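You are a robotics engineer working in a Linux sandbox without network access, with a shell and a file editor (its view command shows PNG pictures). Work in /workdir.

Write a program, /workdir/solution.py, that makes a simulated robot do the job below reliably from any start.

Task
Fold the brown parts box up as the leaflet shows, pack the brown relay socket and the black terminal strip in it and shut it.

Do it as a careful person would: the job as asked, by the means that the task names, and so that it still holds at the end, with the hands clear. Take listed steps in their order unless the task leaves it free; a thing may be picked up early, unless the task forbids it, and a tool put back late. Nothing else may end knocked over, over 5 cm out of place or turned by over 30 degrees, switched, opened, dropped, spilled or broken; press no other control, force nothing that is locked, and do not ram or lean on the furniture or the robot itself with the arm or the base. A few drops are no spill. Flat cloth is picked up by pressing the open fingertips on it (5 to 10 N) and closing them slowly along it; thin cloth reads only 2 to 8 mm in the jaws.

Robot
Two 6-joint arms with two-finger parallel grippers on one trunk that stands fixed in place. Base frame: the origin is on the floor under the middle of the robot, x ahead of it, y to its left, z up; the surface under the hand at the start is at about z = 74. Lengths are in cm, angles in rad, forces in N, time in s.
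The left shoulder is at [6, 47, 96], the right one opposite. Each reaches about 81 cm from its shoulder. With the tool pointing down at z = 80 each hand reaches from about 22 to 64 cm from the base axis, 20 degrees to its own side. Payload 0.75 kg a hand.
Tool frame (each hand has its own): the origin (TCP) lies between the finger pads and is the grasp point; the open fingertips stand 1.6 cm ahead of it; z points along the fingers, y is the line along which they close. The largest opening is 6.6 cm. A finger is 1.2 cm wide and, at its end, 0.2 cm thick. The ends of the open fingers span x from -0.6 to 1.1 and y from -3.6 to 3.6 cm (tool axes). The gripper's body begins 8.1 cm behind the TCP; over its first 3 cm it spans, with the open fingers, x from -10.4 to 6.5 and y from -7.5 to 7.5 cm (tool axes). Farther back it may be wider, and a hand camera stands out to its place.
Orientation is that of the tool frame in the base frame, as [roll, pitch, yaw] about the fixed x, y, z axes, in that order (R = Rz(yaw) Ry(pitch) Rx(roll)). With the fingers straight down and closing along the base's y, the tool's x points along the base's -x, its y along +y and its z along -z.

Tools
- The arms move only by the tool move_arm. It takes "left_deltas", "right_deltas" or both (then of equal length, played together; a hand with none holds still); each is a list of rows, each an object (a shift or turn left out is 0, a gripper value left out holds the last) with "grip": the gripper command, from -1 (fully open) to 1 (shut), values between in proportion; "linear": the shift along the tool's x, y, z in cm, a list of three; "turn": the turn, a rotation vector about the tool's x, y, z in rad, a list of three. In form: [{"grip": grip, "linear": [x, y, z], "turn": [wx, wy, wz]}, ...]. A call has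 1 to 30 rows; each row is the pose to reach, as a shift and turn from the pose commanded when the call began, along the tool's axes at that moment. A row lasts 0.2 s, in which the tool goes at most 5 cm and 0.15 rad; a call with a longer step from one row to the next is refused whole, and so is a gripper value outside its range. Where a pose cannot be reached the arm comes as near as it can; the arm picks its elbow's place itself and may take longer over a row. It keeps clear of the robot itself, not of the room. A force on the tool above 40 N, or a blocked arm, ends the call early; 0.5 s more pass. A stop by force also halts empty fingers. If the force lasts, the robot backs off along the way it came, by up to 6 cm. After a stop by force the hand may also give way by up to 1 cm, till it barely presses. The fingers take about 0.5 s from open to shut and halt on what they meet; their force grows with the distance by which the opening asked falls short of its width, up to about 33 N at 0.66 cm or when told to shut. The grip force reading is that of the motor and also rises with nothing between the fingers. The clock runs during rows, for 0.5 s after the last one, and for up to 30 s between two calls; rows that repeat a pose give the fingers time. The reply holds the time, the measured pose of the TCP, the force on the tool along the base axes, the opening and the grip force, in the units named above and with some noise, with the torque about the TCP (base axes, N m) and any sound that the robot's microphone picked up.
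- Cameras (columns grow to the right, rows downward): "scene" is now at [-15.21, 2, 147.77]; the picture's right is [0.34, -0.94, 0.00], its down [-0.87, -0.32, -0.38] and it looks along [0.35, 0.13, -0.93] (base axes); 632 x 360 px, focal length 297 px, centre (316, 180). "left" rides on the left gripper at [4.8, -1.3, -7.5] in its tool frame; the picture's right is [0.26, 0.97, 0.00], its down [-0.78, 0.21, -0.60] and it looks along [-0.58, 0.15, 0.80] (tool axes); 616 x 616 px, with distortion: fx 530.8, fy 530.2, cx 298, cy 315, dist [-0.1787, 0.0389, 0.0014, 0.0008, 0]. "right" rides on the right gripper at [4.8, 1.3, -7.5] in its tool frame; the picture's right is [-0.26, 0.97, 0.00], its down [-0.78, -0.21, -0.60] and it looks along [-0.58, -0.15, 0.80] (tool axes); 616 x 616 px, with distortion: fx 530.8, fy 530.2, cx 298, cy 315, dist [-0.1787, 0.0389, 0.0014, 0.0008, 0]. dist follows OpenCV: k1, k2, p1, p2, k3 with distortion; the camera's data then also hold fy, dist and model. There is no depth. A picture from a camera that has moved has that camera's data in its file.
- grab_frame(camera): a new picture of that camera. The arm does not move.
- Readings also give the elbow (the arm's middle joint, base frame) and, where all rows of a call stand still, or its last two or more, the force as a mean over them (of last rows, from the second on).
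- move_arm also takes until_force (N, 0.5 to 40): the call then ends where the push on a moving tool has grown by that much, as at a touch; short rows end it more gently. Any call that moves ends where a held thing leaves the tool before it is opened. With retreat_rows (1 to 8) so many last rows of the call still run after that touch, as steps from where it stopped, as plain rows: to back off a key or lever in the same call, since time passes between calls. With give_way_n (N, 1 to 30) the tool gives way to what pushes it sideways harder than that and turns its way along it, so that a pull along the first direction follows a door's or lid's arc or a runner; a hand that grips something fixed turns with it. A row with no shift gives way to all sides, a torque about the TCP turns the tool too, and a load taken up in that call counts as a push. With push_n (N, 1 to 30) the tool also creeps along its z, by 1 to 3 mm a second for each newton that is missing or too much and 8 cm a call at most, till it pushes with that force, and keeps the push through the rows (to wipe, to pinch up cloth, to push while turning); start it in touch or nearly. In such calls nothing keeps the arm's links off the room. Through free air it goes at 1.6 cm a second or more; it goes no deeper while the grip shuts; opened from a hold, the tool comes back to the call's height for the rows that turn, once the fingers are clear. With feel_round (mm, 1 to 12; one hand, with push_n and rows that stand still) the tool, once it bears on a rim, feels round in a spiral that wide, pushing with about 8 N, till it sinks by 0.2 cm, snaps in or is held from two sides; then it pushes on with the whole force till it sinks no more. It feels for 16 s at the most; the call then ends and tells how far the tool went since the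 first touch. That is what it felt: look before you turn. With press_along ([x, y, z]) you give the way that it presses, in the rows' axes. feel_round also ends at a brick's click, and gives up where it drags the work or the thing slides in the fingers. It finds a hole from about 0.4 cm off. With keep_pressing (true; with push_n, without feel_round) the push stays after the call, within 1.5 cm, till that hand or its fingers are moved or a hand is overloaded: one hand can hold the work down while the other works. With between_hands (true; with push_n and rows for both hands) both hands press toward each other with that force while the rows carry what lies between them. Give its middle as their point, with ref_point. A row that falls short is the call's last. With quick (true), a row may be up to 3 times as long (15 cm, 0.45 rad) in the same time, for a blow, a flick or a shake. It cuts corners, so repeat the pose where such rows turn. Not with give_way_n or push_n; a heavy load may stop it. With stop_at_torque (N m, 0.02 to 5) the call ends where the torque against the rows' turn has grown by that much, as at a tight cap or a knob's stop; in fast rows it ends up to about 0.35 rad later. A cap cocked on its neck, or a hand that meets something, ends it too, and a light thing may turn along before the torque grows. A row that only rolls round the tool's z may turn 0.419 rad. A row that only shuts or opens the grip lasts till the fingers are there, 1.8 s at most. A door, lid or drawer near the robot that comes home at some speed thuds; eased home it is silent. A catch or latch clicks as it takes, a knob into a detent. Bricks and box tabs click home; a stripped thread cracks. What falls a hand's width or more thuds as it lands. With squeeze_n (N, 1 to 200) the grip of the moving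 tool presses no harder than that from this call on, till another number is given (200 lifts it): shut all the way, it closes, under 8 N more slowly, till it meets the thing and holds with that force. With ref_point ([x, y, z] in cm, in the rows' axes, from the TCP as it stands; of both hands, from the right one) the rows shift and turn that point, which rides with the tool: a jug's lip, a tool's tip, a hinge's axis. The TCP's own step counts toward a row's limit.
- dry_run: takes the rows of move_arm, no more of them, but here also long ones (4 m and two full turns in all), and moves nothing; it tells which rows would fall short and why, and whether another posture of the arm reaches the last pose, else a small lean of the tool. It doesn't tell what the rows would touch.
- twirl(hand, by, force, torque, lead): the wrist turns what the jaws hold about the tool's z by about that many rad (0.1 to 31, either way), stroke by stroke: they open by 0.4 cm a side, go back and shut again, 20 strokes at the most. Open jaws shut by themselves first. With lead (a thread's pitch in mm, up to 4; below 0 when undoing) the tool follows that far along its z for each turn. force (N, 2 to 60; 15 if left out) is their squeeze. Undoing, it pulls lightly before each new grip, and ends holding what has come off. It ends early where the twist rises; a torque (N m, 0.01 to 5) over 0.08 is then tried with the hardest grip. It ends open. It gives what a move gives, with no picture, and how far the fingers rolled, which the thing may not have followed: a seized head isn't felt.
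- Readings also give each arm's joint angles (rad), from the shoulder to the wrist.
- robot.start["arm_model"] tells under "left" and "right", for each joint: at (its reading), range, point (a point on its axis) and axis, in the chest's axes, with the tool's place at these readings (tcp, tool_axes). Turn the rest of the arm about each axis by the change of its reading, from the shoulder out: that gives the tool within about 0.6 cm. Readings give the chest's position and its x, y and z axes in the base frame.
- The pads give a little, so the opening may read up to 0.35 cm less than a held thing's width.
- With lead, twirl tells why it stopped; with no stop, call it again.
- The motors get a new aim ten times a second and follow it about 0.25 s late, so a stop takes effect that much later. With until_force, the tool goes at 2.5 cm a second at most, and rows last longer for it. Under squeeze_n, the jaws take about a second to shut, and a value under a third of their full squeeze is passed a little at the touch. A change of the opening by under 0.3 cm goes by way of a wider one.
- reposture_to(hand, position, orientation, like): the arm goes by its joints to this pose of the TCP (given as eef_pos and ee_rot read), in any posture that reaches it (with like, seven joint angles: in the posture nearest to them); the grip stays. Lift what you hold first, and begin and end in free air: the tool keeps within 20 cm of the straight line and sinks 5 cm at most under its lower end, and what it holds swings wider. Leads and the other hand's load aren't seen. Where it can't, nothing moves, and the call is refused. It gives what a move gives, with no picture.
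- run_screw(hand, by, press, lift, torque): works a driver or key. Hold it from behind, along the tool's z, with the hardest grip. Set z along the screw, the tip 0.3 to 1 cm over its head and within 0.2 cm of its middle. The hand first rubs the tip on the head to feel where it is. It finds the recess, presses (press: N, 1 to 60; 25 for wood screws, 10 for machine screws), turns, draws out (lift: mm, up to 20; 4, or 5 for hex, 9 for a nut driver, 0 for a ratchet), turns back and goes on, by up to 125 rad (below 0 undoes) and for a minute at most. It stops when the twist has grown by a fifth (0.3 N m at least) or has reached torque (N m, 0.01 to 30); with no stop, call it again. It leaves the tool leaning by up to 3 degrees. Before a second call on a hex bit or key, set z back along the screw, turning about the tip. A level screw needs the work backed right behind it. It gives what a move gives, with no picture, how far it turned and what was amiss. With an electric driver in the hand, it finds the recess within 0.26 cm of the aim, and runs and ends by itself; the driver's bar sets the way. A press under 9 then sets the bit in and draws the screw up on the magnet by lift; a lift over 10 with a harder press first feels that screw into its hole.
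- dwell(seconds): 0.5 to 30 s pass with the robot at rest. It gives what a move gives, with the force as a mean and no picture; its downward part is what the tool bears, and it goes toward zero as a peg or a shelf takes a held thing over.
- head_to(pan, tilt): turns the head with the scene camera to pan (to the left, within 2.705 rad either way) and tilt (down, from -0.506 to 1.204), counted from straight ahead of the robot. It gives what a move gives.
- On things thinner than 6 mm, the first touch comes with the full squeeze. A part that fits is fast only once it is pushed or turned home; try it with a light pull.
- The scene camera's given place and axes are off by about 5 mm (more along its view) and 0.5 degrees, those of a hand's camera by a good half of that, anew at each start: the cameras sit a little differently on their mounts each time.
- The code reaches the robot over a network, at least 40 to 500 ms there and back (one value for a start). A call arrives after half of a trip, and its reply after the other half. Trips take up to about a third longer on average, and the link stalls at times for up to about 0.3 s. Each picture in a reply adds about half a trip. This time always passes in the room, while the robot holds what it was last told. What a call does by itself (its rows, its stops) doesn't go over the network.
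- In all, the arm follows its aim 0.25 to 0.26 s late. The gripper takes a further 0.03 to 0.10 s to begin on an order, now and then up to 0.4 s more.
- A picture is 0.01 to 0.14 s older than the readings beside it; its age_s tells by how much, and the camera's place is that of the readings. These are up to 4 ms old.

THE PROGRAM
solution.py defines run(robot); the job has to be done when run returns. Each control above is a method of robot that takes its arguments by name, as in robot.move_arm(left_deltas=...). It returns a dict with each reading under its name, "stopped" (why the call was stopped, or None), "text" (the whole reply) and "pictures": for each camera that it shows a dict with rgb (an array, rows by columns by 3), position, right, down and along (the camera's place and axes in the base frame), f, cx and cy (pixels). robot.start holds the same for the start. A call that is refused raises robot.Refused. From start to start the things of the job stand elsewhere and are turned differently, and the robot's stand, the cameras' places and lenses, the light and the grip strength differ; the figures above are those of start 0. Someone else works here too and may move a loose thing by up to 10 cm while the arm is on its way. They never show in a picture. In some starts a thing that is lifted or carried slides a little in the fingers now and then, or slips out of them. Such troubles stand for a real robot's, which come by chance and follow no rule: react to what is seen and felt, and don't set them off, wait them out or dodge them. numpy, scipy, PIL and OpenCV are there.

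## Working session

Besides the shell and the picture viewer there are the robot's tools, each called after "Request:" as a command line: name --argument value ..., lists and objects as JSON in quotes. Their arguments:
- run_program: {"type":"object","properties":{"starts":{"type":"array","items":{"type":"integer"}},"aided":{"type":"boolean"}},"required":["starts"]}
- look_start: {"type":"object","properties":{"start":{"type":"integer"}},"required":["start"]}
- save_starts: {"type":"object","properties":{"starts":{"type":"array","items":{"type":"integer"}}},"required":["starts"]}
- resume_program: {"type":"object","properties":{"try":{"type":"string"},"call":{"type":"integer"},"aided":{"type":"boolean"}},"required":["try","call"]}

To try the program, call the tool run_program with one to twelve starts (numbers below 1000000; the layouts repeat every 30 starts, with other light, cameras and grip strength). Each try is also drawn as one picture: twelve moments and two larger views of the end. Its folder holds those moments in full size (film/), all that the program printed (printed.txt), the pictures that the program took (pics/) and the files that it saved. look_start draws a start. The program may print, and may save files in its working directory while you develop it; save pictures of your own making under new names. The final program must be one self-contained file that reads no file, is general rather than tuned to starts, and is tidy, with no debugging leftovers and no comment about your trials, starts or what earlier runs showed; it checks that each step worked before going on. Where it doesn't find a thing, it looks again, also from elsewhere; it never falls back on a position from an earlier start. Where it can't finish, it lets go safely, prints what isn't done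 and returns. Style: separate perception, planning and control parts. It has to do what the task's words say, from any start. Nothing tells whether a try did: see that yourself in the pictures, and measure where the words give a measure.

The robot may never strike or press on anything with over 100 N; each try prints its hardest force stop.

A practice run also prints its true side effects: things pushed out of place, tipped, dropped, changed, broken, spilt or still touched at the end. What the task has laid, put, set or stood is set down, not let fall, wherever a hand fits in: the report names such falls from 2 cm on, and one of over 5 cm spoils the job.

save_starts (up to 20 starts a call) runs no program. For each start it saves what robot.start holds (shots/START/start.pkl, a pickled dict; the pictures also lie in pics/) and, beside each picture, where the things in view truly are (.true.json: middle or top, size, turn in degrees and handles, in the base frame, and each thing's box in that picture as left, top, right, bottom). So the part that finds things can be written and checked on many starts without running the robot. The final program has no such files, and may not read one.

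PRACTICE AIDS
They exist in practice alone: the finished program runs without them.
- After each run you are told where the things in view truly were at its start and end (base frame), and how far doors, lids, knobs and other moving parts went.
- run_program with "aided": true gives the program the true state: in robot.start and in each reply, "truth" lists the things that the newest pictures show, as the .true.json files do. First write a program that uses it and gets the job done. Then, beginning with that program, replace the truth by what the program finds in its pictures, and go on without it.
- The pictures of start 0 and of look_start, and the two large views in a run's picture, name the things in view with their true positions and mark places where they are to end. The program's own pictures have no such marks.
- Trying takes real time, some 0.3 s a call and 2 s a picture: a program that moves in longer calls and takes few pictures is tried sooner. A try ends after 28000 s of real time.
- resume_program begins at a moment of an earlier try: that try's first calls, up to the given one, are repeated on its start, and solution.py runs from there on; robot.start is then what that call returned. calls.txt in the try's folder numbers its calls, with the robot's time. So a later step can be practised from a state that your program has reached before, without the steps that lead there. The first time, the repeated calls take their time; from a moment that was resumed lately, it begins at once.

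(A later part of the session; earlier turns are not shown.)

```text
truly, at the end (base frame, cm): brown parts box middle [35.6, -10.3, 74.1], turned -172.0 degrees; brown relay socket middle [32.4, -10.5, 75.2], turned 97.0 degrees; brown parts box inside top [35.7, -10.5, 74.3], turned -172.0 degrees; black terminal strip middle [38.6, -8.9, 75.2], turned 96.0 degrees; brown parts box right lid wing middle [28.2, -18.9, 85.2], turned to 91.4 degrees (shut 90.0, open 0.0); brown parts box lid flap middle [36.6, -16.7, 94.1], turned to 24.1 degrees (shut 90.0, open 0.0); brown parts box lid middle [37.0, -19.8, 85.3], turned to 53.3 degrees (shut 90.0, open 0.0); brown parts box back wall middle [37.0, -19.7, 76.3], turned to 50.2 degrees (shut 90.0, open 0.0); folded blue t-shirt middle [45.1, 69.9, 76.9], turned -179.0 degrees; brown parts box left lid wing middle [45.3, -16.4, 85.2], turned to 91.8 degrees (shut 90.0, open 0.0); folded blue t-shirt middle [45.6, 69.3, 74.9], turned 179.0 degrees; brown parts box left back ear middle [42.9, -16.8, 76.9], turned to 87.0 degrees (shut 90.0, open 0.0); brown parts box right side middle [26.6, -11.7, 76.9], turned to 89.8 degrees (shut 90.0, open 0.0)
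truly, parts that move: brown parts box inner wall turns from 90 (shut) to 0 (open) degrees: -0 at the start, -0 to 109.6 on the way, 84.8 at the end; brown parts box wall top turns from 90 (shut) to 0 (open) degrees: -0 at the start, -0.2 to 97.5 on the way, 94.5 at the end; brown parts box right side turns from 90 (shut) to 0 (open) degrees: -0 at the start, -0 to 159.1 on the way, 89.8 at the end; brown parts box front wall turns from 90 (shut) to 0 (open) degrees: -0 at the start, -1.3 to 90.5 on the way, 89.5 at the end; brown parts box right front ear turns from 90 (shut) to 0 (open) degrees: -0 at the start, -67.6 to 148.8 on the way, 89.6 at the end; brown parts box right back ear turns from 90 (shut) to 0 (open) degrees: 0 at the start, -64.8 to 151.4 on the way, 87 at the end; brown parts box left front ear turns from 90 (shut) to 0 (open) degrees: -0 at the start, -72.7 to 153.7 on the way, 89.6 at the end; brown parts box back wall turns from 90 (shut) to 0 (open) degrees: -0 at the start, -0.8 to 90.5 on the way, 50.2 at the end
shutting the lid: a move ended early: stopped in row 8 (right hand): the force on the tool passed its limit at 42 N (the readings are from after the stop); the commanded pose is now the measured one
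shutting the lid: a move ended early: stopped in row 9 (right hand): the force on the tool passed its limit at 45 N (the readings are from after the stop); the commanded pose is now the measured one
Not done from 14 shutting the lid

start 38: the program ran to its end; ended at 726 s after 344 calls; force stops 0; side effects: none; picture: runs/061_start38/film.png
truly, at the start (base frame, cm): brown parts box middle [28.9, -5.2, 74.1], turned 157.0 degrees; brown relay socket middle [42.3, 22.4, 75.9], turned -177.0 degrees; brown parts box inside top [28.8, -5.4, 74.3], turned 157.0 degrees; black terminal strip middle [42.9, 32.8, 75.9], turned -102.0 degrees; order board middle [42.5, 27.9, 74.5], turned 178.0 degrees; brown parts box back wall middle [24.8, -14.8, 74.1], turned to -0.0 degrees (shut 90.0, open 0.0); brown parts box front wall middle [32.9, 4.4, 74.1], turned to -0.0 degrees (shut 90.0, open 0.0); brown parts box left side middle [39.9, -9.9, 74.1], turned to -0.0 degrees (shut 90.0, open 0.0); brown parts box wall top middle [34.1, 7.2, 74.1], turned to -0.0 degrees (shut 90.0, open 0.0); brown parts box right front ear middle [21.9, 8.8, 74.1], turned to -0.0 degrees (shut 90.0, open 0.0); brown parts box left back ear middle [35.8, -19.3, 74.1], turned to 0.0 degrees (shut 90.0, open 0.0); brown parts box left front ear middle [43.8, -0.4, 74.1], turned to -0.0 degrees (shut 90.0, open 0.0); brown parts box inner wall middle [35.3, 10.0, 74.1], turned to -0.0 degrees (shut 90.0, open 0.0); brown parts box lid middle [21.0, -24.0, 74.1], turned to -0.0 degrees (shut 90.0, open 0.0); brown parts box left lid wing middle [30.8, -28.5, 74.1], turned to 0.0 degrees (shut 90.0, open 0.0); box leaflet middle [65.1, -4.2, 87.3], turned -89.0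 degrees
truly, at the end (base frame, cm): black terminal strip middle [38.3, -9.0, 75.2], turned -179.0 degrees; order board middle [42.5, 27.9, 74.5], turned 178.0 degrees; brown parts box lid middle [35.0, -10.1, 79.3], turned to 94.7 degrees (shut 90.0, open 0.0); brown parts box right side middle [25.9, -9.5, 76.9], turned to 89.7 degrees (shut 90.0, open 0.0)
truly, parts that move: brown parts box back wall turns from 90 (shut) to 0 (open) degrees: -0 at the start, -1.7 to 90.5 on the way, 87.8 at the end; brown parts box front wall turns from 90 (shut) to 0 (open) degrees: -0 at the start, -1.6 to 90.5 on the way, 89.5 at the end; brown parts box left side turns from 90 (shut) to 0 (open) degrees: -0 at the start, -0 to 158.8 on the way, 89.8 at the end; brown parts box wall top turns from 90 (shut) to 0 (open) degrees: -0 at the start, -0.2 to 97.7 on the way, 94 at the end; brown parts box right front ear turns from 90 (shut) to 0 (open) degrees: -0 at the start, -70.4 to 149.3 on the way, 89.6 at the end; brown parts box left back ear turns from 90 (shut) to 0 (open) degrees: 0 at the start, -65.7 to 150.6 on the way, 89.5 at the end; brown parts box left front ear turns from 90 (shut) to 0 (open) degrees: -0 at the start, -71.4 to 152.1 on the way, 89.6 at the end; brown parts box inner wall turns from 90 (shut) to 0 (open) degrees: -0 at the start, -0 to 109.5 on the way, 85.3 at the end
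DONE

start 41: the program ran to its end; ended at 832 s after 416 calls; force stops 2, the hardest at 47 N; side effects: none; picture: runs/061_start41/film.png
truly, at the start (base frame, cm): brown parts box middle [36.5, -2.8, 74.1], turned 162.0 degrees; brown relay socket middle [51.0, 26.8, 75.9], turned -92.0 degrees; brown parts box inside top [36.5, -3.0, 74.3], turned 162.0 degrees; black terminal strip middle [40.6, 28.4, 75.9], turned -17.0 degrees; brown parts box back wall middle [33.2, -12.7, 74.1], turned to -0.0 degrees (shut 90.0, open 0.0); brown parts box right back ear middle [22.0, -8.8, 74.1], turned to 0.0 degrees (shut 90.0, open 0.0); brown parts box right side middle [25.2, 0.9, 74.1], turned to -0.0 degrees (shut 90.0, open 0.0); brown parts box left back ear middle [44.6, -16.3, 74.1], turned to 0.0 degrees (shut 90.0, open 0.0); brown parts box left side middle [47.8, -6.6, 74.1], turned to -0.0 degrees (shut 90.0, open 0.0); brown parts box lid middle [30.1, -22.1, 74.1], turned to 0.0 degrees (shut 90.0, open 0.0); brown parts box front wall middle [39.8, 7.1, 74.1], turned to -0.0 degrees (shut 90.0, open 0.0); brown parts box right lid wing middle [19.8, -19.0, 74.1], turned to 0.0 degrees (shut 90.0, open 0.0); brown parts box left lid wing middle [40.3, -25.8, 74.1], turned to 0.0 degrees (shut 90.0, open 0.0); brown parts box wall top middle [40.8, 10.0, 74.1], turned to -0.0 degrees (shut 90.0, open 0.0); brown parts box right front ear middle [28.5, 10.7, 74.1], turned to -0.0 degrees (shut 90.0, open 0.0); order board middle [45.5, 27.5, 74.5], turned -97.0 degrees
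truly, at the end (base frame, cm): brown parts box middle [36.8, -7.8, 74.1], turned -170.0 degrees; brown relay socket middle [40.2, -6.7, 75.2], turned -167.0 degrees; brown parts box inside top [36.8, -8.0, 74.3], turned -170.0 degrees; black terminal strip middle [33.6, -8.3, 75.2], turned -71.0 degrees; brown parts box right lid wing middle [29.5, -16.6, 85.1], turned to 90.6 degrees (shut 90.0, open 0.0); brown parts box lid flap middle [37.9, -14.0, 94.1], turned to 21.6 degrees (shut 90.0, open 0.0); brown parts box lid middle [38.5, -17.1, 85.3], turned to 53.9 degrees (shut 90.0, open 0.0); order board middle [45.5, 27.5, 74.5], turned -97.0 degrees; brown parts box right back ear middle [32.0, -16.3, 76.9], turned to 87.2 degrees (shut 90.0, open 0.0); brown parts box back wall middle [38.5, -17.1, 76.3], turned to 50.5 degrees (shut 90.0, open 0.0); brown parts box left lid wing middle [46.6, -13.4, 85.1], turned to 91.7 degrees (shut 90.0, open 0.0); brown parts box left back ear middle [44.2, -14.1, 76.9], turned to 87.1 degrees (shut 90.0, open 0.0); brown parts box right side middle [27.8, -9.5, 76.9], turned to 89.9 degrees (shut 90.0, open 0.0)
truly, parts that move: brown parts box back wall turns from 90 (shut) to 0 (open) degrees: -0 at the start, -1.5 to 90.5 on the way, 50.5 at the end; brown parts box right back ear turns from 90 (shut) to 0 (open) degrees: 0 at the start, -65.9 to 153.2 on the way, 87.2 at the end; brown parts box right side turns from 90 (shut) to 0 (open) degrees: -0 at the start, -0 to 158.9 on the way, 89.9 at the end; brown parts box left back ear turns from 90 (shut) to 0 (open) degrees: 0 at the start, -67.6 to 154.6 on the way, 87.1 at the end; brown parts box left side turns from 90 (shut) to 0 (open) degrees: -0 at the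 start, -0 to 159.8 on the way, 89.8 at the end; brown parts box lid turns from 90 (shut) to 0 (open) degrees: 0 at the start, -0.4 to 89.7 on the way, 53.9 at the end; brown parts box front wall turns from 90 (shut) to 0 (open) degrees: -0 at the start, -1.1 to 90.6 on the way, 89.5 at the end; brown parts box right lid wing turns from 90 (shut) to 0 (open) degrees: 0 at the start, 0 to 152 on the way, 90.6 at the end
shutting the lid: a move ended early: stopped in row 8 (right hand): the force on the tool passed its limit at 47 N (the readings are from after the stop); the commanded pose is now the measured one
shutting the lid: a move ended early: stopped in row 9 (right hand): the force on the tool passed its limit at 43 N (the readings are from after the stop); the commanded pose is now the measured one
Not done from 14 shutting the lid

start 44: the program ran to its end; ended at 867 s after 387 calls; force stops 0; side effects: none; picture: runs/061_start44/film.png
truly, at the start (base frame, cm): brown parts box middle [37.9, -11.1, 74.1], turned -177.0 degrees; brown relay socket middle [33.6, 21.2, 75.9], turned 95.0 degrees; brown parts box inside top [37.9, -11.3, 74.3], turned -177.0 degrees; black terminal strip middle [44.0, 21.0, 75.9], turned 170.0 degrees; brown parts box right side middle [26.0, -11.8, 74.1], turned to -0.0 degrees (shut 90.0, open 0.0); brown parts box back wall middle [38.4, -21.5, 74.1], turned to -0.0 degrees (shut 90.0, open 0.0); brown parts box front wall middle [37.3, -0.7, 74.1], turned to -0.0 degrees (shut 90.0, open 0.0); brown parts box right back ear middle [26.5, -22.0, 74.1], turned to 0.0 degrees (shut 90.0, open 0.0); brown parts box right front ear middle [25.4, -1.5, 74.1], turned to -0.0 degrees (shut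 90.0, open 0.0); brown parts box wall top middle [37.1, 2.4, 74.1], turned to -0.0 degrees (shut 90.0, open 0.0); brown parts box left side middle [49.8, -10.5, 74.1], turned to -0.0 degrees (shut 90.0, open 0.0); brown parts box inner wall middle [37.0, 5.4, 74.1], turned to -0.0 degrees (shut 90.0, open 0.0); order board middle [39.1, 21.3, 74.5], turned 90.0 degrees; brown parts box left back ear middle [50.3, -20.7, 74.1], turned to 0.0 degrees (shut 90.0, open 0.0); brown parts box left front ear middle [49.2, -0.2, 74.1], turned to -0.0 degrees (shut 90.0, open 0.0); brown parts box lid middle [39.0, -31.4, 74.1], turned to 0.0 degrees (shut 90.0, open 0.0)
truly, at the end (base frame, cm): black terminal strip middle [38.2, -9.3, 75.2], turned 88.0 degrees; order board middle [39.0, 21.3, 74.5], turned 91.0 degrees; brown parts box back wall middle [35.1, -17.3, 76.9], turned to 87.9 degrees (shut 90.0, open 0.0); brown parts box lid middle [35.2, -10.3, 79.3], turned to 94.8 degrees (shut 90.0, open 0.0); folded blue t-shirt middle [40.2, 79.9, 76.9], turned -179.0 degrees; brown parts box right side middle [26.0, -9.5, 76.9], turned to 89.8 degrees (shut 90.0, open 0.0)
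truly, parts that move: brown parts box right side turns from 90 (shut) to 0 (open) degrees: -0 at the start, -0 to 158.4 on the way, 89.8 at the end; brown parts box back wall turns from 90 (shut) to 0 (open) degrees: -0 at the start, -0.7 to 90.5 on the way, 87.9 at the end; brown parts box front wall turns from 90 (shut) to 0 (open) degrees: -0 at the start, -0.3 to 90.5 on the way, 89.5 at the end; brown parts box right back ear turns from 90 (shut) to 0 (open) degrees: 0 at the start, -64 to 151.5 on the way, 89.5 at the end; brown parts box right front ear turns from 90 (shut) to 0 (open) degrees: -0 at the start, -70 to 148.1 on the way, 89.6 at the end; brown parts box wall top turns from 90 (shut) to 0 (open) degrees: -0 at the start, -0.1 to 97.6 on the way, 94.8 at the end; brown parts box left side turns from 90 (shut) to 0 (open) degrees: -0 at the start, -0 to 158.2 on the way, 89.8 at the end; brown parts box inner wall turns from 90 (shut) to 0 (open) degrees: -0 at the start, -0 to 109.6 on the way, 84.5 at the end
raising a side: it has sprung flat again
packing a part: the part has slipped out
DONE

start 46: the program ran to its end; ended at 888 s after 449 calls; force stops 0; side effects: none; picture: runs/061_start46/film.png
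truly, at the start (base frame, cm): brown parts box middle [40.3, -22.3, 74.1], turned 158.0 degrees; brown relay socket middle [56.3, 16.4, 75.9], turned -91.0 degrees; brown parts box inside top [40.2, -22.5, 74.3], turned 158.0 degrees; black terminal strip middle [46.0, 17.8, 75.9], turned -16.0 degrees; brown parts box back wall middle [36.3, -32.0, 74.1], turned to -0.0 degrees (shut 90.0, open 0.0); brown parts box right side middle [29.2, -17.9, 74.1], turned to -0.0 degrees (shut 90.0, open 0.0); brown parts box right back ear middle [25.4, -27.4, 74.1], turned to 0.0 degrees (shut 90.0, open 0.0); brown parts box left side middle [51.3, -26.8, 74.1], turned to -0.0 degrees (shut 90.0, open 0.0); brown parts box left back ear middle [47.4, -36.3, 74.1], turned to 0.0 degrees (shut 90.0, open 0.0); brown parts box front wall middle [44.2, -12.7, 74.1], turned to -0.0 degrees (shut 90.0, open 0.0); brown parts box lid middle [32.6, -41.2, 74.1], turned to 0.0 degrees (shut 90.0, open 0.0); brown parts box right front ear middle [33.1, -8.4, 74.1], turned to -0.0 degrees (shut 90.0, open 0.0); brown parts box wall top middle [45.3, -9.8, 74.1], turned to -0.0 degrees (shut 90.0, open 0.0); brown parts box right lid wing middle [22.5, -37.4, 74.1], turned to 0.0 degrees (shut 90.0, open 0.0); brown parts box left front ear middle [55.1, -17.3, 74.1], turned to -0.0 degrees (shut 90.0, open 0.0); box leaflet middle [67.4, -29.8, 87.3], turned -93.0 degrees
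truly, at the end (base frame, cm): brown relay socket middle [38.1, -9.2, 75.2], turned -178.0 degrees; folded blue t-shirt middle [45.2, 69.9, 76.9], turned -179.0 degrees; folded blue t-shirt middle [45.6, 69.3, 74.9], turned 179.0 degrees; brown parts box lid middle [34.8, -10.1, 79.3], turned to 94.6 degrees (shut 90.0, open 0.0); brown parts box right side middle [25.6, -9.3, 76.9], turned to 89.7 degrees (shut 90.0, open 0.0)
truly, parts that move: brown parts box back wall turns from 90 (shut) to 0 (open) degrees: -0 at the start, -1.7 to 90.5 on the way, 88 at the end; brown parts box right side turns from 90 (shut) to 0 (open) degrees: -0 at the start, -0 to 158.9 on the way, 89.7 at the end; brown parts box right back ear turns from 90 (shut) to 0 (open) degrees: 0 at the start, -63.1 to 150 on the way, 89.5 at the end; brown parts box left side turns from 90 (shut) to 0 (open) degrees: -0 at the start, -0 to 159.2 on the way, 89.7 at the end; brown parts box left back ear turns from 90 (shut) to 0 (open) degrees: 0 at the start, -66.4 to 152 on the way, 89.5 at the end; brown parts box front wall turns from 90 (shut) to 0 (open) degrees: -0 at the start, -1.3 to 90.7 on the way, 89.5 at the end; brown parts box lid turns from 90 (shut) to 0 (open) degrees: 0 at the start, -0.5 to 94.6 on the way, 94.6 at the end; brown parts box right front ear turns from 90 (shut) to 0 (open) degrees: -0 at the start, -71.5 to 150.4 on the way, 89.6 at the end
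lining the blank up: a move ended early: out of reach
raising a side: it has sprung flat again
raising a side: it has sprung flat again
packing a part: the part has been moved
DONE

start 49: the program ran to its end; ended at 765 s after 354 calls; force stops 0; side effects: none; picture: runs/061_start49/film.png
truly, at the start (base frame, cm): brown parts box middle [34.8, -11.6, 74.1], turned -160.0 degrees; brown relay socket middle [49.2, 21.8, 75.9], turned -56.0 degrees; brown parts box inside top [34.8, -11.8, 74.3], turned -160.0 degrees; black terminal strip middle [39.9, 17.0, 75.9], turned 19.0 degrees; brown parts box left side middle [46.0, -7.6, 74.1], turned to -0.0 degrees (shut 90.0, open 0.0); brown parts box back wall middle [38.3, -21.5, 74.1], turned to -0.0 degrees (shut 90.0, open 0.0); brown parts box left back ear middle [49.4, -17.3, 74.1], turned to 0.0 degrees (shut 90.0, open 0.0); brown parts box front wall middle [31.3, -1.8, 74.1], turned to -0.0 degrees (shut 90.0, open 0.0); brown parts box left front ear middle [42.6, 2.0, 74.1], turned to -0.0 degrees (shut 90.0, open 0.0); brown parts box right side middle [23.6, -15.6, 74.1], turned to -0.0 degrees (shut 90.0, open 0.0); brown parts box wall top middle [30.2, 1.1, 74.1], turned to -0.0 degrees (shut 90.0, open 0.0); brown parts box lid middle [41.6, -30.8, 74.1], turned to 0.0 degrees (shut 90.0, open 0.0); brown parts box right back ear middle [27.0, -25.3, 74.1], turned to 0.0 degrees (shut 90.0, open 0.0); brown parts box left lid wing middle [51.9, -27.5, 74.1], turned to 0.0 degrees (shut 90.0, open 0.0); box leaflet middle [66.8, -14.7, 87.3], turned -93.0 degrees; brown parts box inner wall middle [29.2, 4.0, 74.1], turned to -0.0 degrees (shut 90.0, open 0.0)
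truly, at the end (base frame, cm): black terminal strip middle [39.8, -8.9, 75.2], turned -90.0 degrees; order board middle [44.4, 19.1, 74.5], turned -61.0 degrees; brown parts box lid middle [35.9, -9.9, 79.3], turned to 94.6 degrees (shut 90.0, open 0.0); folded blue t-shirt middle [40.1, 79.9, 76.9], turned -179.0 degrees; brown parts box right side middle [26.8, -8.9, 76.9], turned to 90.1 degrees (shut 90.0, open 0.0)
truly, parts that move: brown parts box left side turns from 90 (shut) to 0 (open) degrees: -0 at the start, -0 to 158.9 on the way, 89.8 at the end; brown parts box back wall turns from 90 (shut) to 0 (open) degrees: -0 at the start, -1 to 90.5 on the way, 87.8 at the end; brown parts box left back ear turns from 90 (shut) to 0 (open) degrees: 0 at the start, -66.7 to 152.6 on the way, 89.5 at the end; brown parts box front wall turns from 90 (shut) to 0 (open) degrees: -0 at the start, -1.6 to 90.7 on the way, 89.5 at the end; brown parts box left front ear turns from 90 (shut) to 0 (open) degrees: -0 at the start, -71.7 to 152.6 on the way, 89.6 at the end; brown parts box right side turns from 90 (shut) to 0 (open) degrees: -0 at the start, -0 to 158.2 on the way, 90.1 at the end; brown parts box wall top turns from 90 (shut) to 0 (open) degrees: -0 at the start, -0.1 to 98.1 on the way, 94.2 at the end; brown parts box lid turns from 90 (shut) to 0 (open) degrees: 0 at the start, -0.3 to 94.6 on the way, 94.6 at the end
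DONE

start 51: the program ran to its end; ended at 745 s after 370 calls; force stops 0; side effects: none; picture: runs/061_start51/film.png
truly, at the start (base frame, cm): brown parts box middle [39.1, -23.4, 74.1], turned -165.0 degrees; brown relay socket middle [45.0, 10.8, 75.9], turned 158.0 degrees; brown parts box inside top [39.2, -23.6, 74.3], turned -165.0 degrees; black terminal strip middle [50.0, 20.0, 75.9], turned -127.0 degrees; order board middle [47.5, 15.7, 74.5], turned 153.0 degrees; brown parts box inner wall middle [34.8, -7.5, 74.1], turned to -0.0 degrees (shut 90.0, open 0.0); brown parts box back wall middle [41.9, -33.5, 74.1], turned to -0.0 degrees (shut 90.0, open 0.0); brown parts box wall top middle [35.6, -10.4, 74.1], turned to -0.0 degrees (shut 90.0, open 0.0); brown parts box left back ear middle [53.3, -30.2, 74.1], turned to 0.0 degrees (shut 90.0, open 0.0); brown parts box lid middle [44.4, -43.1, 74.1], turned to 0.0 degrees (shut 90.0, open 0.0); brown parts box right back ear middle [30.3, -36.5, 74.1], turned to 0.0 degrees (shut 90.0, open 0.0); brown parts box front wall middle [36.4, -13.4, 74.1], turned to -0.0 degrees (shut 90.0, open 0.0); brown parts box left side middle [50.6, -20.3, 74.1], turned to -0.0 degrees (shut 90.0, open 0.0); brown parts box right side middle [27.6, -26.6, 74.1], turned to -0.0 degrees (shut 90.0, open 0.0); brown parts box left front ear middle [47.9, -10.4, 74.1], turned to -0.0 degrees (shut 90.0, open 0.0); brown parts box left lid wing middle [55.0, -40.6, 74.1], turned to 0.0 degrees (shut 90.0, open 0.0)
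truly, at the end (base frame, cm): black terminal strip middle [38.2, -9.2, 75.2], turned 178.0 degrees; folded blue t-shirt middle [50.2, 69.9, 76.9], turned -179.0 degrees; folded blue t-shirt middle [50.6, 69.3, 74.9], turned 179.0 degrees; brown parts box lid middle [35.0, -10.1, 79.3], turned to 94.6 degrees (shut 90.0, open 0.0); order board middle [47.5, 15.6, 74.5], turned 153.0 degrees; brown parts box right side middle [25.9, -9.2, 76.9], turned to 89.7 degrees (shut 90.0, open 0.0)
truly, parts that move: brown parts box inner wall turns from 90 (shut) to 0 (open) degrees: -0 at the start, -0 to 109.8 on the way, 85.4 at the end; brown parts box back wall turns from 90 (shut) to 0 (open) degrees: -0 at the start, -1.7 to 90.5 on the way, 88 at the end; brown parts box wall top turns from 90 (shut) to 0 (open) degrees: -0 at the start, -0.1 to 97.3 on the way, 93.9 at the end; brown parts box left back ear turns from 90 (shut) to 0 (open) degrees: 0 at the start, -63.9 to 152.9 on the way, 89.5 at the end; brown parts box lid turns from 90 (shut) to 0 (open) degrees: 0 at the start, -0.5 to 94.6 on the way, 94.6 at the end; brown parts box right back ear turns from 90 (shut) to 0 (open) degrees: 0 at the start, -64.1 to 150.3 on the way, 89.5 at the end; brown parts box front wall turns from 90 (shut) to 0 (open) degrees: -0 at the start, -1.9 to 90.5 on the way, 89.5 at the end; brown parts box left side turns from 90 (shut) to 0 (open) degrees: -0 at the start, -0 to 158.1 on the way, 89.7 at the end
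raising a side: it has sprung flat again
DONE

start 55: the program ran to its end; ended at 790 s after 395 calls; force stops 0; side effects: none; picture: runs/061_start55/film.png
truly, at the start (base frame, cm): brown parts box middle [40.4, -15.7, 74.1], turned -154.0 degrees; brown relay socket middle [41.4, 28.2, 75.9], turned -75.0 degrees; brown parts box inside top [40.4, -15.9, 74.3], turned -154.0 degrees; black terminal strip middle [31.1, 26.7, 75.9], turned 0.0 degrees; brown parts box front wall middle [35.7, -6.4, 74.1], turned to -0.0 degrees (shut 90.0, open 0.0); brown parts box wall top middle [34.4, -3.6, 74.1], turned to -0.0 degrees (shut 90.0, open 0.0); brown parts box left side middle [51.0, -10.4, 74.1], turned to -0.0 degrees (shut 90.0, open 0.0); brown parts box left front ear middle [46.5, -1.3, 74.1], turned to -0.0 degrees (shut 90.0, open 0.0); brown parts box inner wall middle [33.0, -0.9, 74.1], turned to -0.0 degrees (shut 90.0, open 0.0); brown parts box right side middle [29.7, -21.0, 74.1], turned to -0.0 degrees (shut 90.0, open 0.0); brown parts box back wall middle [45.0, -25.1, 74.1], turned to -0.0 degrees (shut 90.0, open 0.0); brown parts box right front ear middle [25.1, -11.8, 74.1], turned to -0.0 degrees (shut 90.0, open 0.0); brown parts box left back ear middle [55.6, -19.6, 74.1], turned to 0.0 degrees (shut 90.0, open 0.0); brown parts box right back ear middle [34.3, -30.2, 74.1], turned to 0.0 degrees (shut 90.0, open 0.0); box leaflet middle [69.1, -9.2, 87.3], turned -76.0 degrees; brown parts box lid middle [49.4, -33.9, 74.1], turned to 0.0 degrees (shut 90.0, open 0.0)
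truly, at the end (base frame, cm): brown relay socket middle [39.3, -8.0, 75.2], turned -176.0 degrees; order board middle [36.0, 27.3, 74.5], turned -80.0 degrees; brown parts box lid middle [35.9, -9.2, 79.3], turned to 94.6 degrees (shut 90.0, open 0.0); brown parts box right side middle [26.7, -9.0, 76.9], turned to 89.8 degrees (shut 90.0, open 0.0)
truly, parts that move: brown parts box front wall turns from 90 (shut) to 0 (open) degrees: -0 at the start, -1.4 to 90.5 on the way, 89.5 at the end; brown parts box wall top turns from 90 (shut) to 0 (open) degrees: -0 at the start, -0.1 to 97.1 on the way, 94.5 at the end; brown parts box left side turns from 90 (shut) to 0 (open) degrees: -0 at the start, -0 to 159.3 on the way, 89.8 at the end; brown parts box left front ear turns from 90 (shut) to 0 (open) degrees: -0 at the start, -73.1 to 156.2 on the way, 89.6 at the end; brown parts box inner wall turns from 90 (shut) to 0 (open) degrees: -0 at the start, -0 to 109.7 on the way, 84.8 at the end; brown parts box right side turns from 90 (shut) to 0 (open) degrees: -0 at the start, -0.2 to 157.3 on the way, 89.8 at the end; brown parts box back wall turns from 90 (shut) to 0 (open) degrees: -0 at the start, -1.7 to 90.5 on the way, 87.8 at the end; brown parts box right front ear turns from 90 (shut) to 0 (open) degrees: -0 at the start, -66.5 to 149.1 on the way, 89.6 at the end
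raising a side: it has sprung flat again
DONE

start 58: the program ran to its end; ended at 699 s after 333 calls; force stops 0; side effects: none; picture: runs/061_start58/film.png
truly, at the start (base frame, cm): brown parts box middle [34.7, -8.0, 74.1], turned -175.0 degrees; brown relay socket middle [46.1, 22.7, 75.9], turned 79.0 degrees; brown parts box inside top [34.8, -8.2, 74.3], turned -175.0 degrees; black terminal strip middle [56.1, 19.6, 75.9], turned 154.0 degrees; brown parts box back wall middle [35.7, -18.4, 74.1], turned to -0.0 degrees (shut 90.0, open 0.0); brown parts box right side middle [22.9, -9.1, 74.1], turned to -0.0 degrees (shut 90.0, open 0.0); brown parts box front wall middle [33.8, 2.4, 74.1], turned to -0.0 degrees (shut 90.0, open 0.0); brown parts box left side middle [46.6, -6.9, 74.1], turned to -0.0 degrees (shut 90.0, open 0.0); brown parts box right back ear middle [23.9, -19.4, 74.1], turned to 0.0 degrees (shut 90.0, open 0.0); brown parts box left back ear middle [47.6, -17.1, 74.1], turned to 0.0 degrees (shut 90.0, open 0.0); brown parts box wall top middle [33.5, 5.4, 74.1], turned to -0.0 degrees (shut 90.0, open 0.0); brown parts box right front ear middle [21.9, 1.1, 74.1], turned to -0.0 degrees (shut 90.0, open 0.0); brown parts box left front ear middle [45.6, 3.3, 74.1], turned to -0.0 degrees (shut 90.0, open 0.0); brown parts box lid middle [36.7, -28.3, 74.1], turned to 0.0 degrees (shut 90.0, open 0.0); brown parts box inner wall middle [33.2, 8.5, 74.1], turned to -0.0 degrees (shut 90.0, open 0.0); order board middle [51.4, 21.2, 74.5], turned 74.0 degrees
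truly, at the end (base frame, cm): black terminal strip middle [38.7, -9.5, 75.2], turned 87.0 degrees; order board middle [51.4, 21.3, 74.5], turned 75.0 degrees; brown parts box lid middle [35.2, -10.3, 79.3], turned to 94.7 degrees (shut 90.0, open 0.0); brown parts box right side middle [26.0, -9.4, 76.9], turned to 89.7 degrees (shut 90.0, open 0.0)
truly, parts that move: brown parts box back wall turns from 90 (shut) to 0 (open) degrees: -0 at the start, -1.6 to 90.5 on the way, 87.9 at the end; brown parts box right side turns from 90 (shut) to 0 (open) degrees: -0 at the start, -0 to 158.7 on the way, 89.7 at the end; brown parts box front wall turns from 90 (shut) to 0 (open) degrees: -0 at the start, -0.8 to 90.5 on the way, 89.5 at the end; brown parts box left side turns from 90 (shut) to 0 (open) degrees: -0 at the start, -0 to 159.2 on the way, 89.8 at the end; brown parts box right back ear turns from 90 (shut) to 0 (open) degrees: 0 at the start, -36.7 to 151.8 on the way, 89.5 at the end; brown parts box left back ear turns from 90 (shut) to 0 (open) degrees: 0 at the start, -68.9 to 153.3 on the way, 89.5 at the end; brown parts box wall top turns from 90 (shut) to 0 (open) degrees: -0 at the start, -0.1 to 98.2 on the way, 93.9 at the end; brown parts box right front ear turns from 90 (shut) to 0 (open) degrees: -0 at the start, -71.2 to 147.7 on the way, 89.6 at the end
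DONE
```

```bash
cd /workdir && ls && ls src dev old && wc -l src/*.py
```

```text
dev
old
pics
runs
shots
solution.py
src
start0
tmp
dev:
a2.py
a3.py
a4.py
a5.py
cal1.py
cal2.py
cal3.py
dry.py
e1.py
e2.py
e3.py
e4.py
ed.py
fit0.py
fr1.py
harness.py
inject.py
kin.py
lay.py
lib0.py
lib1.py
mk.py
probe.py
pt.py
rep.py
show.py
st.py
t1.py
vis.py
wrap.py
x1.py
x1_ok050.py
x2.py
x3.py
x4.py

old:
src10a
src10b
src7a
src8a
src8b
src9a

src:
a_base.py
b_perception.py
c_planning.py
d_control.py
e_job.py
  285 src/a_base.py
  415 src/b_perception.py
  387 src/c_planning.py
  195 src/d_control.py
  555 src/e_job.py
 1837 total
```

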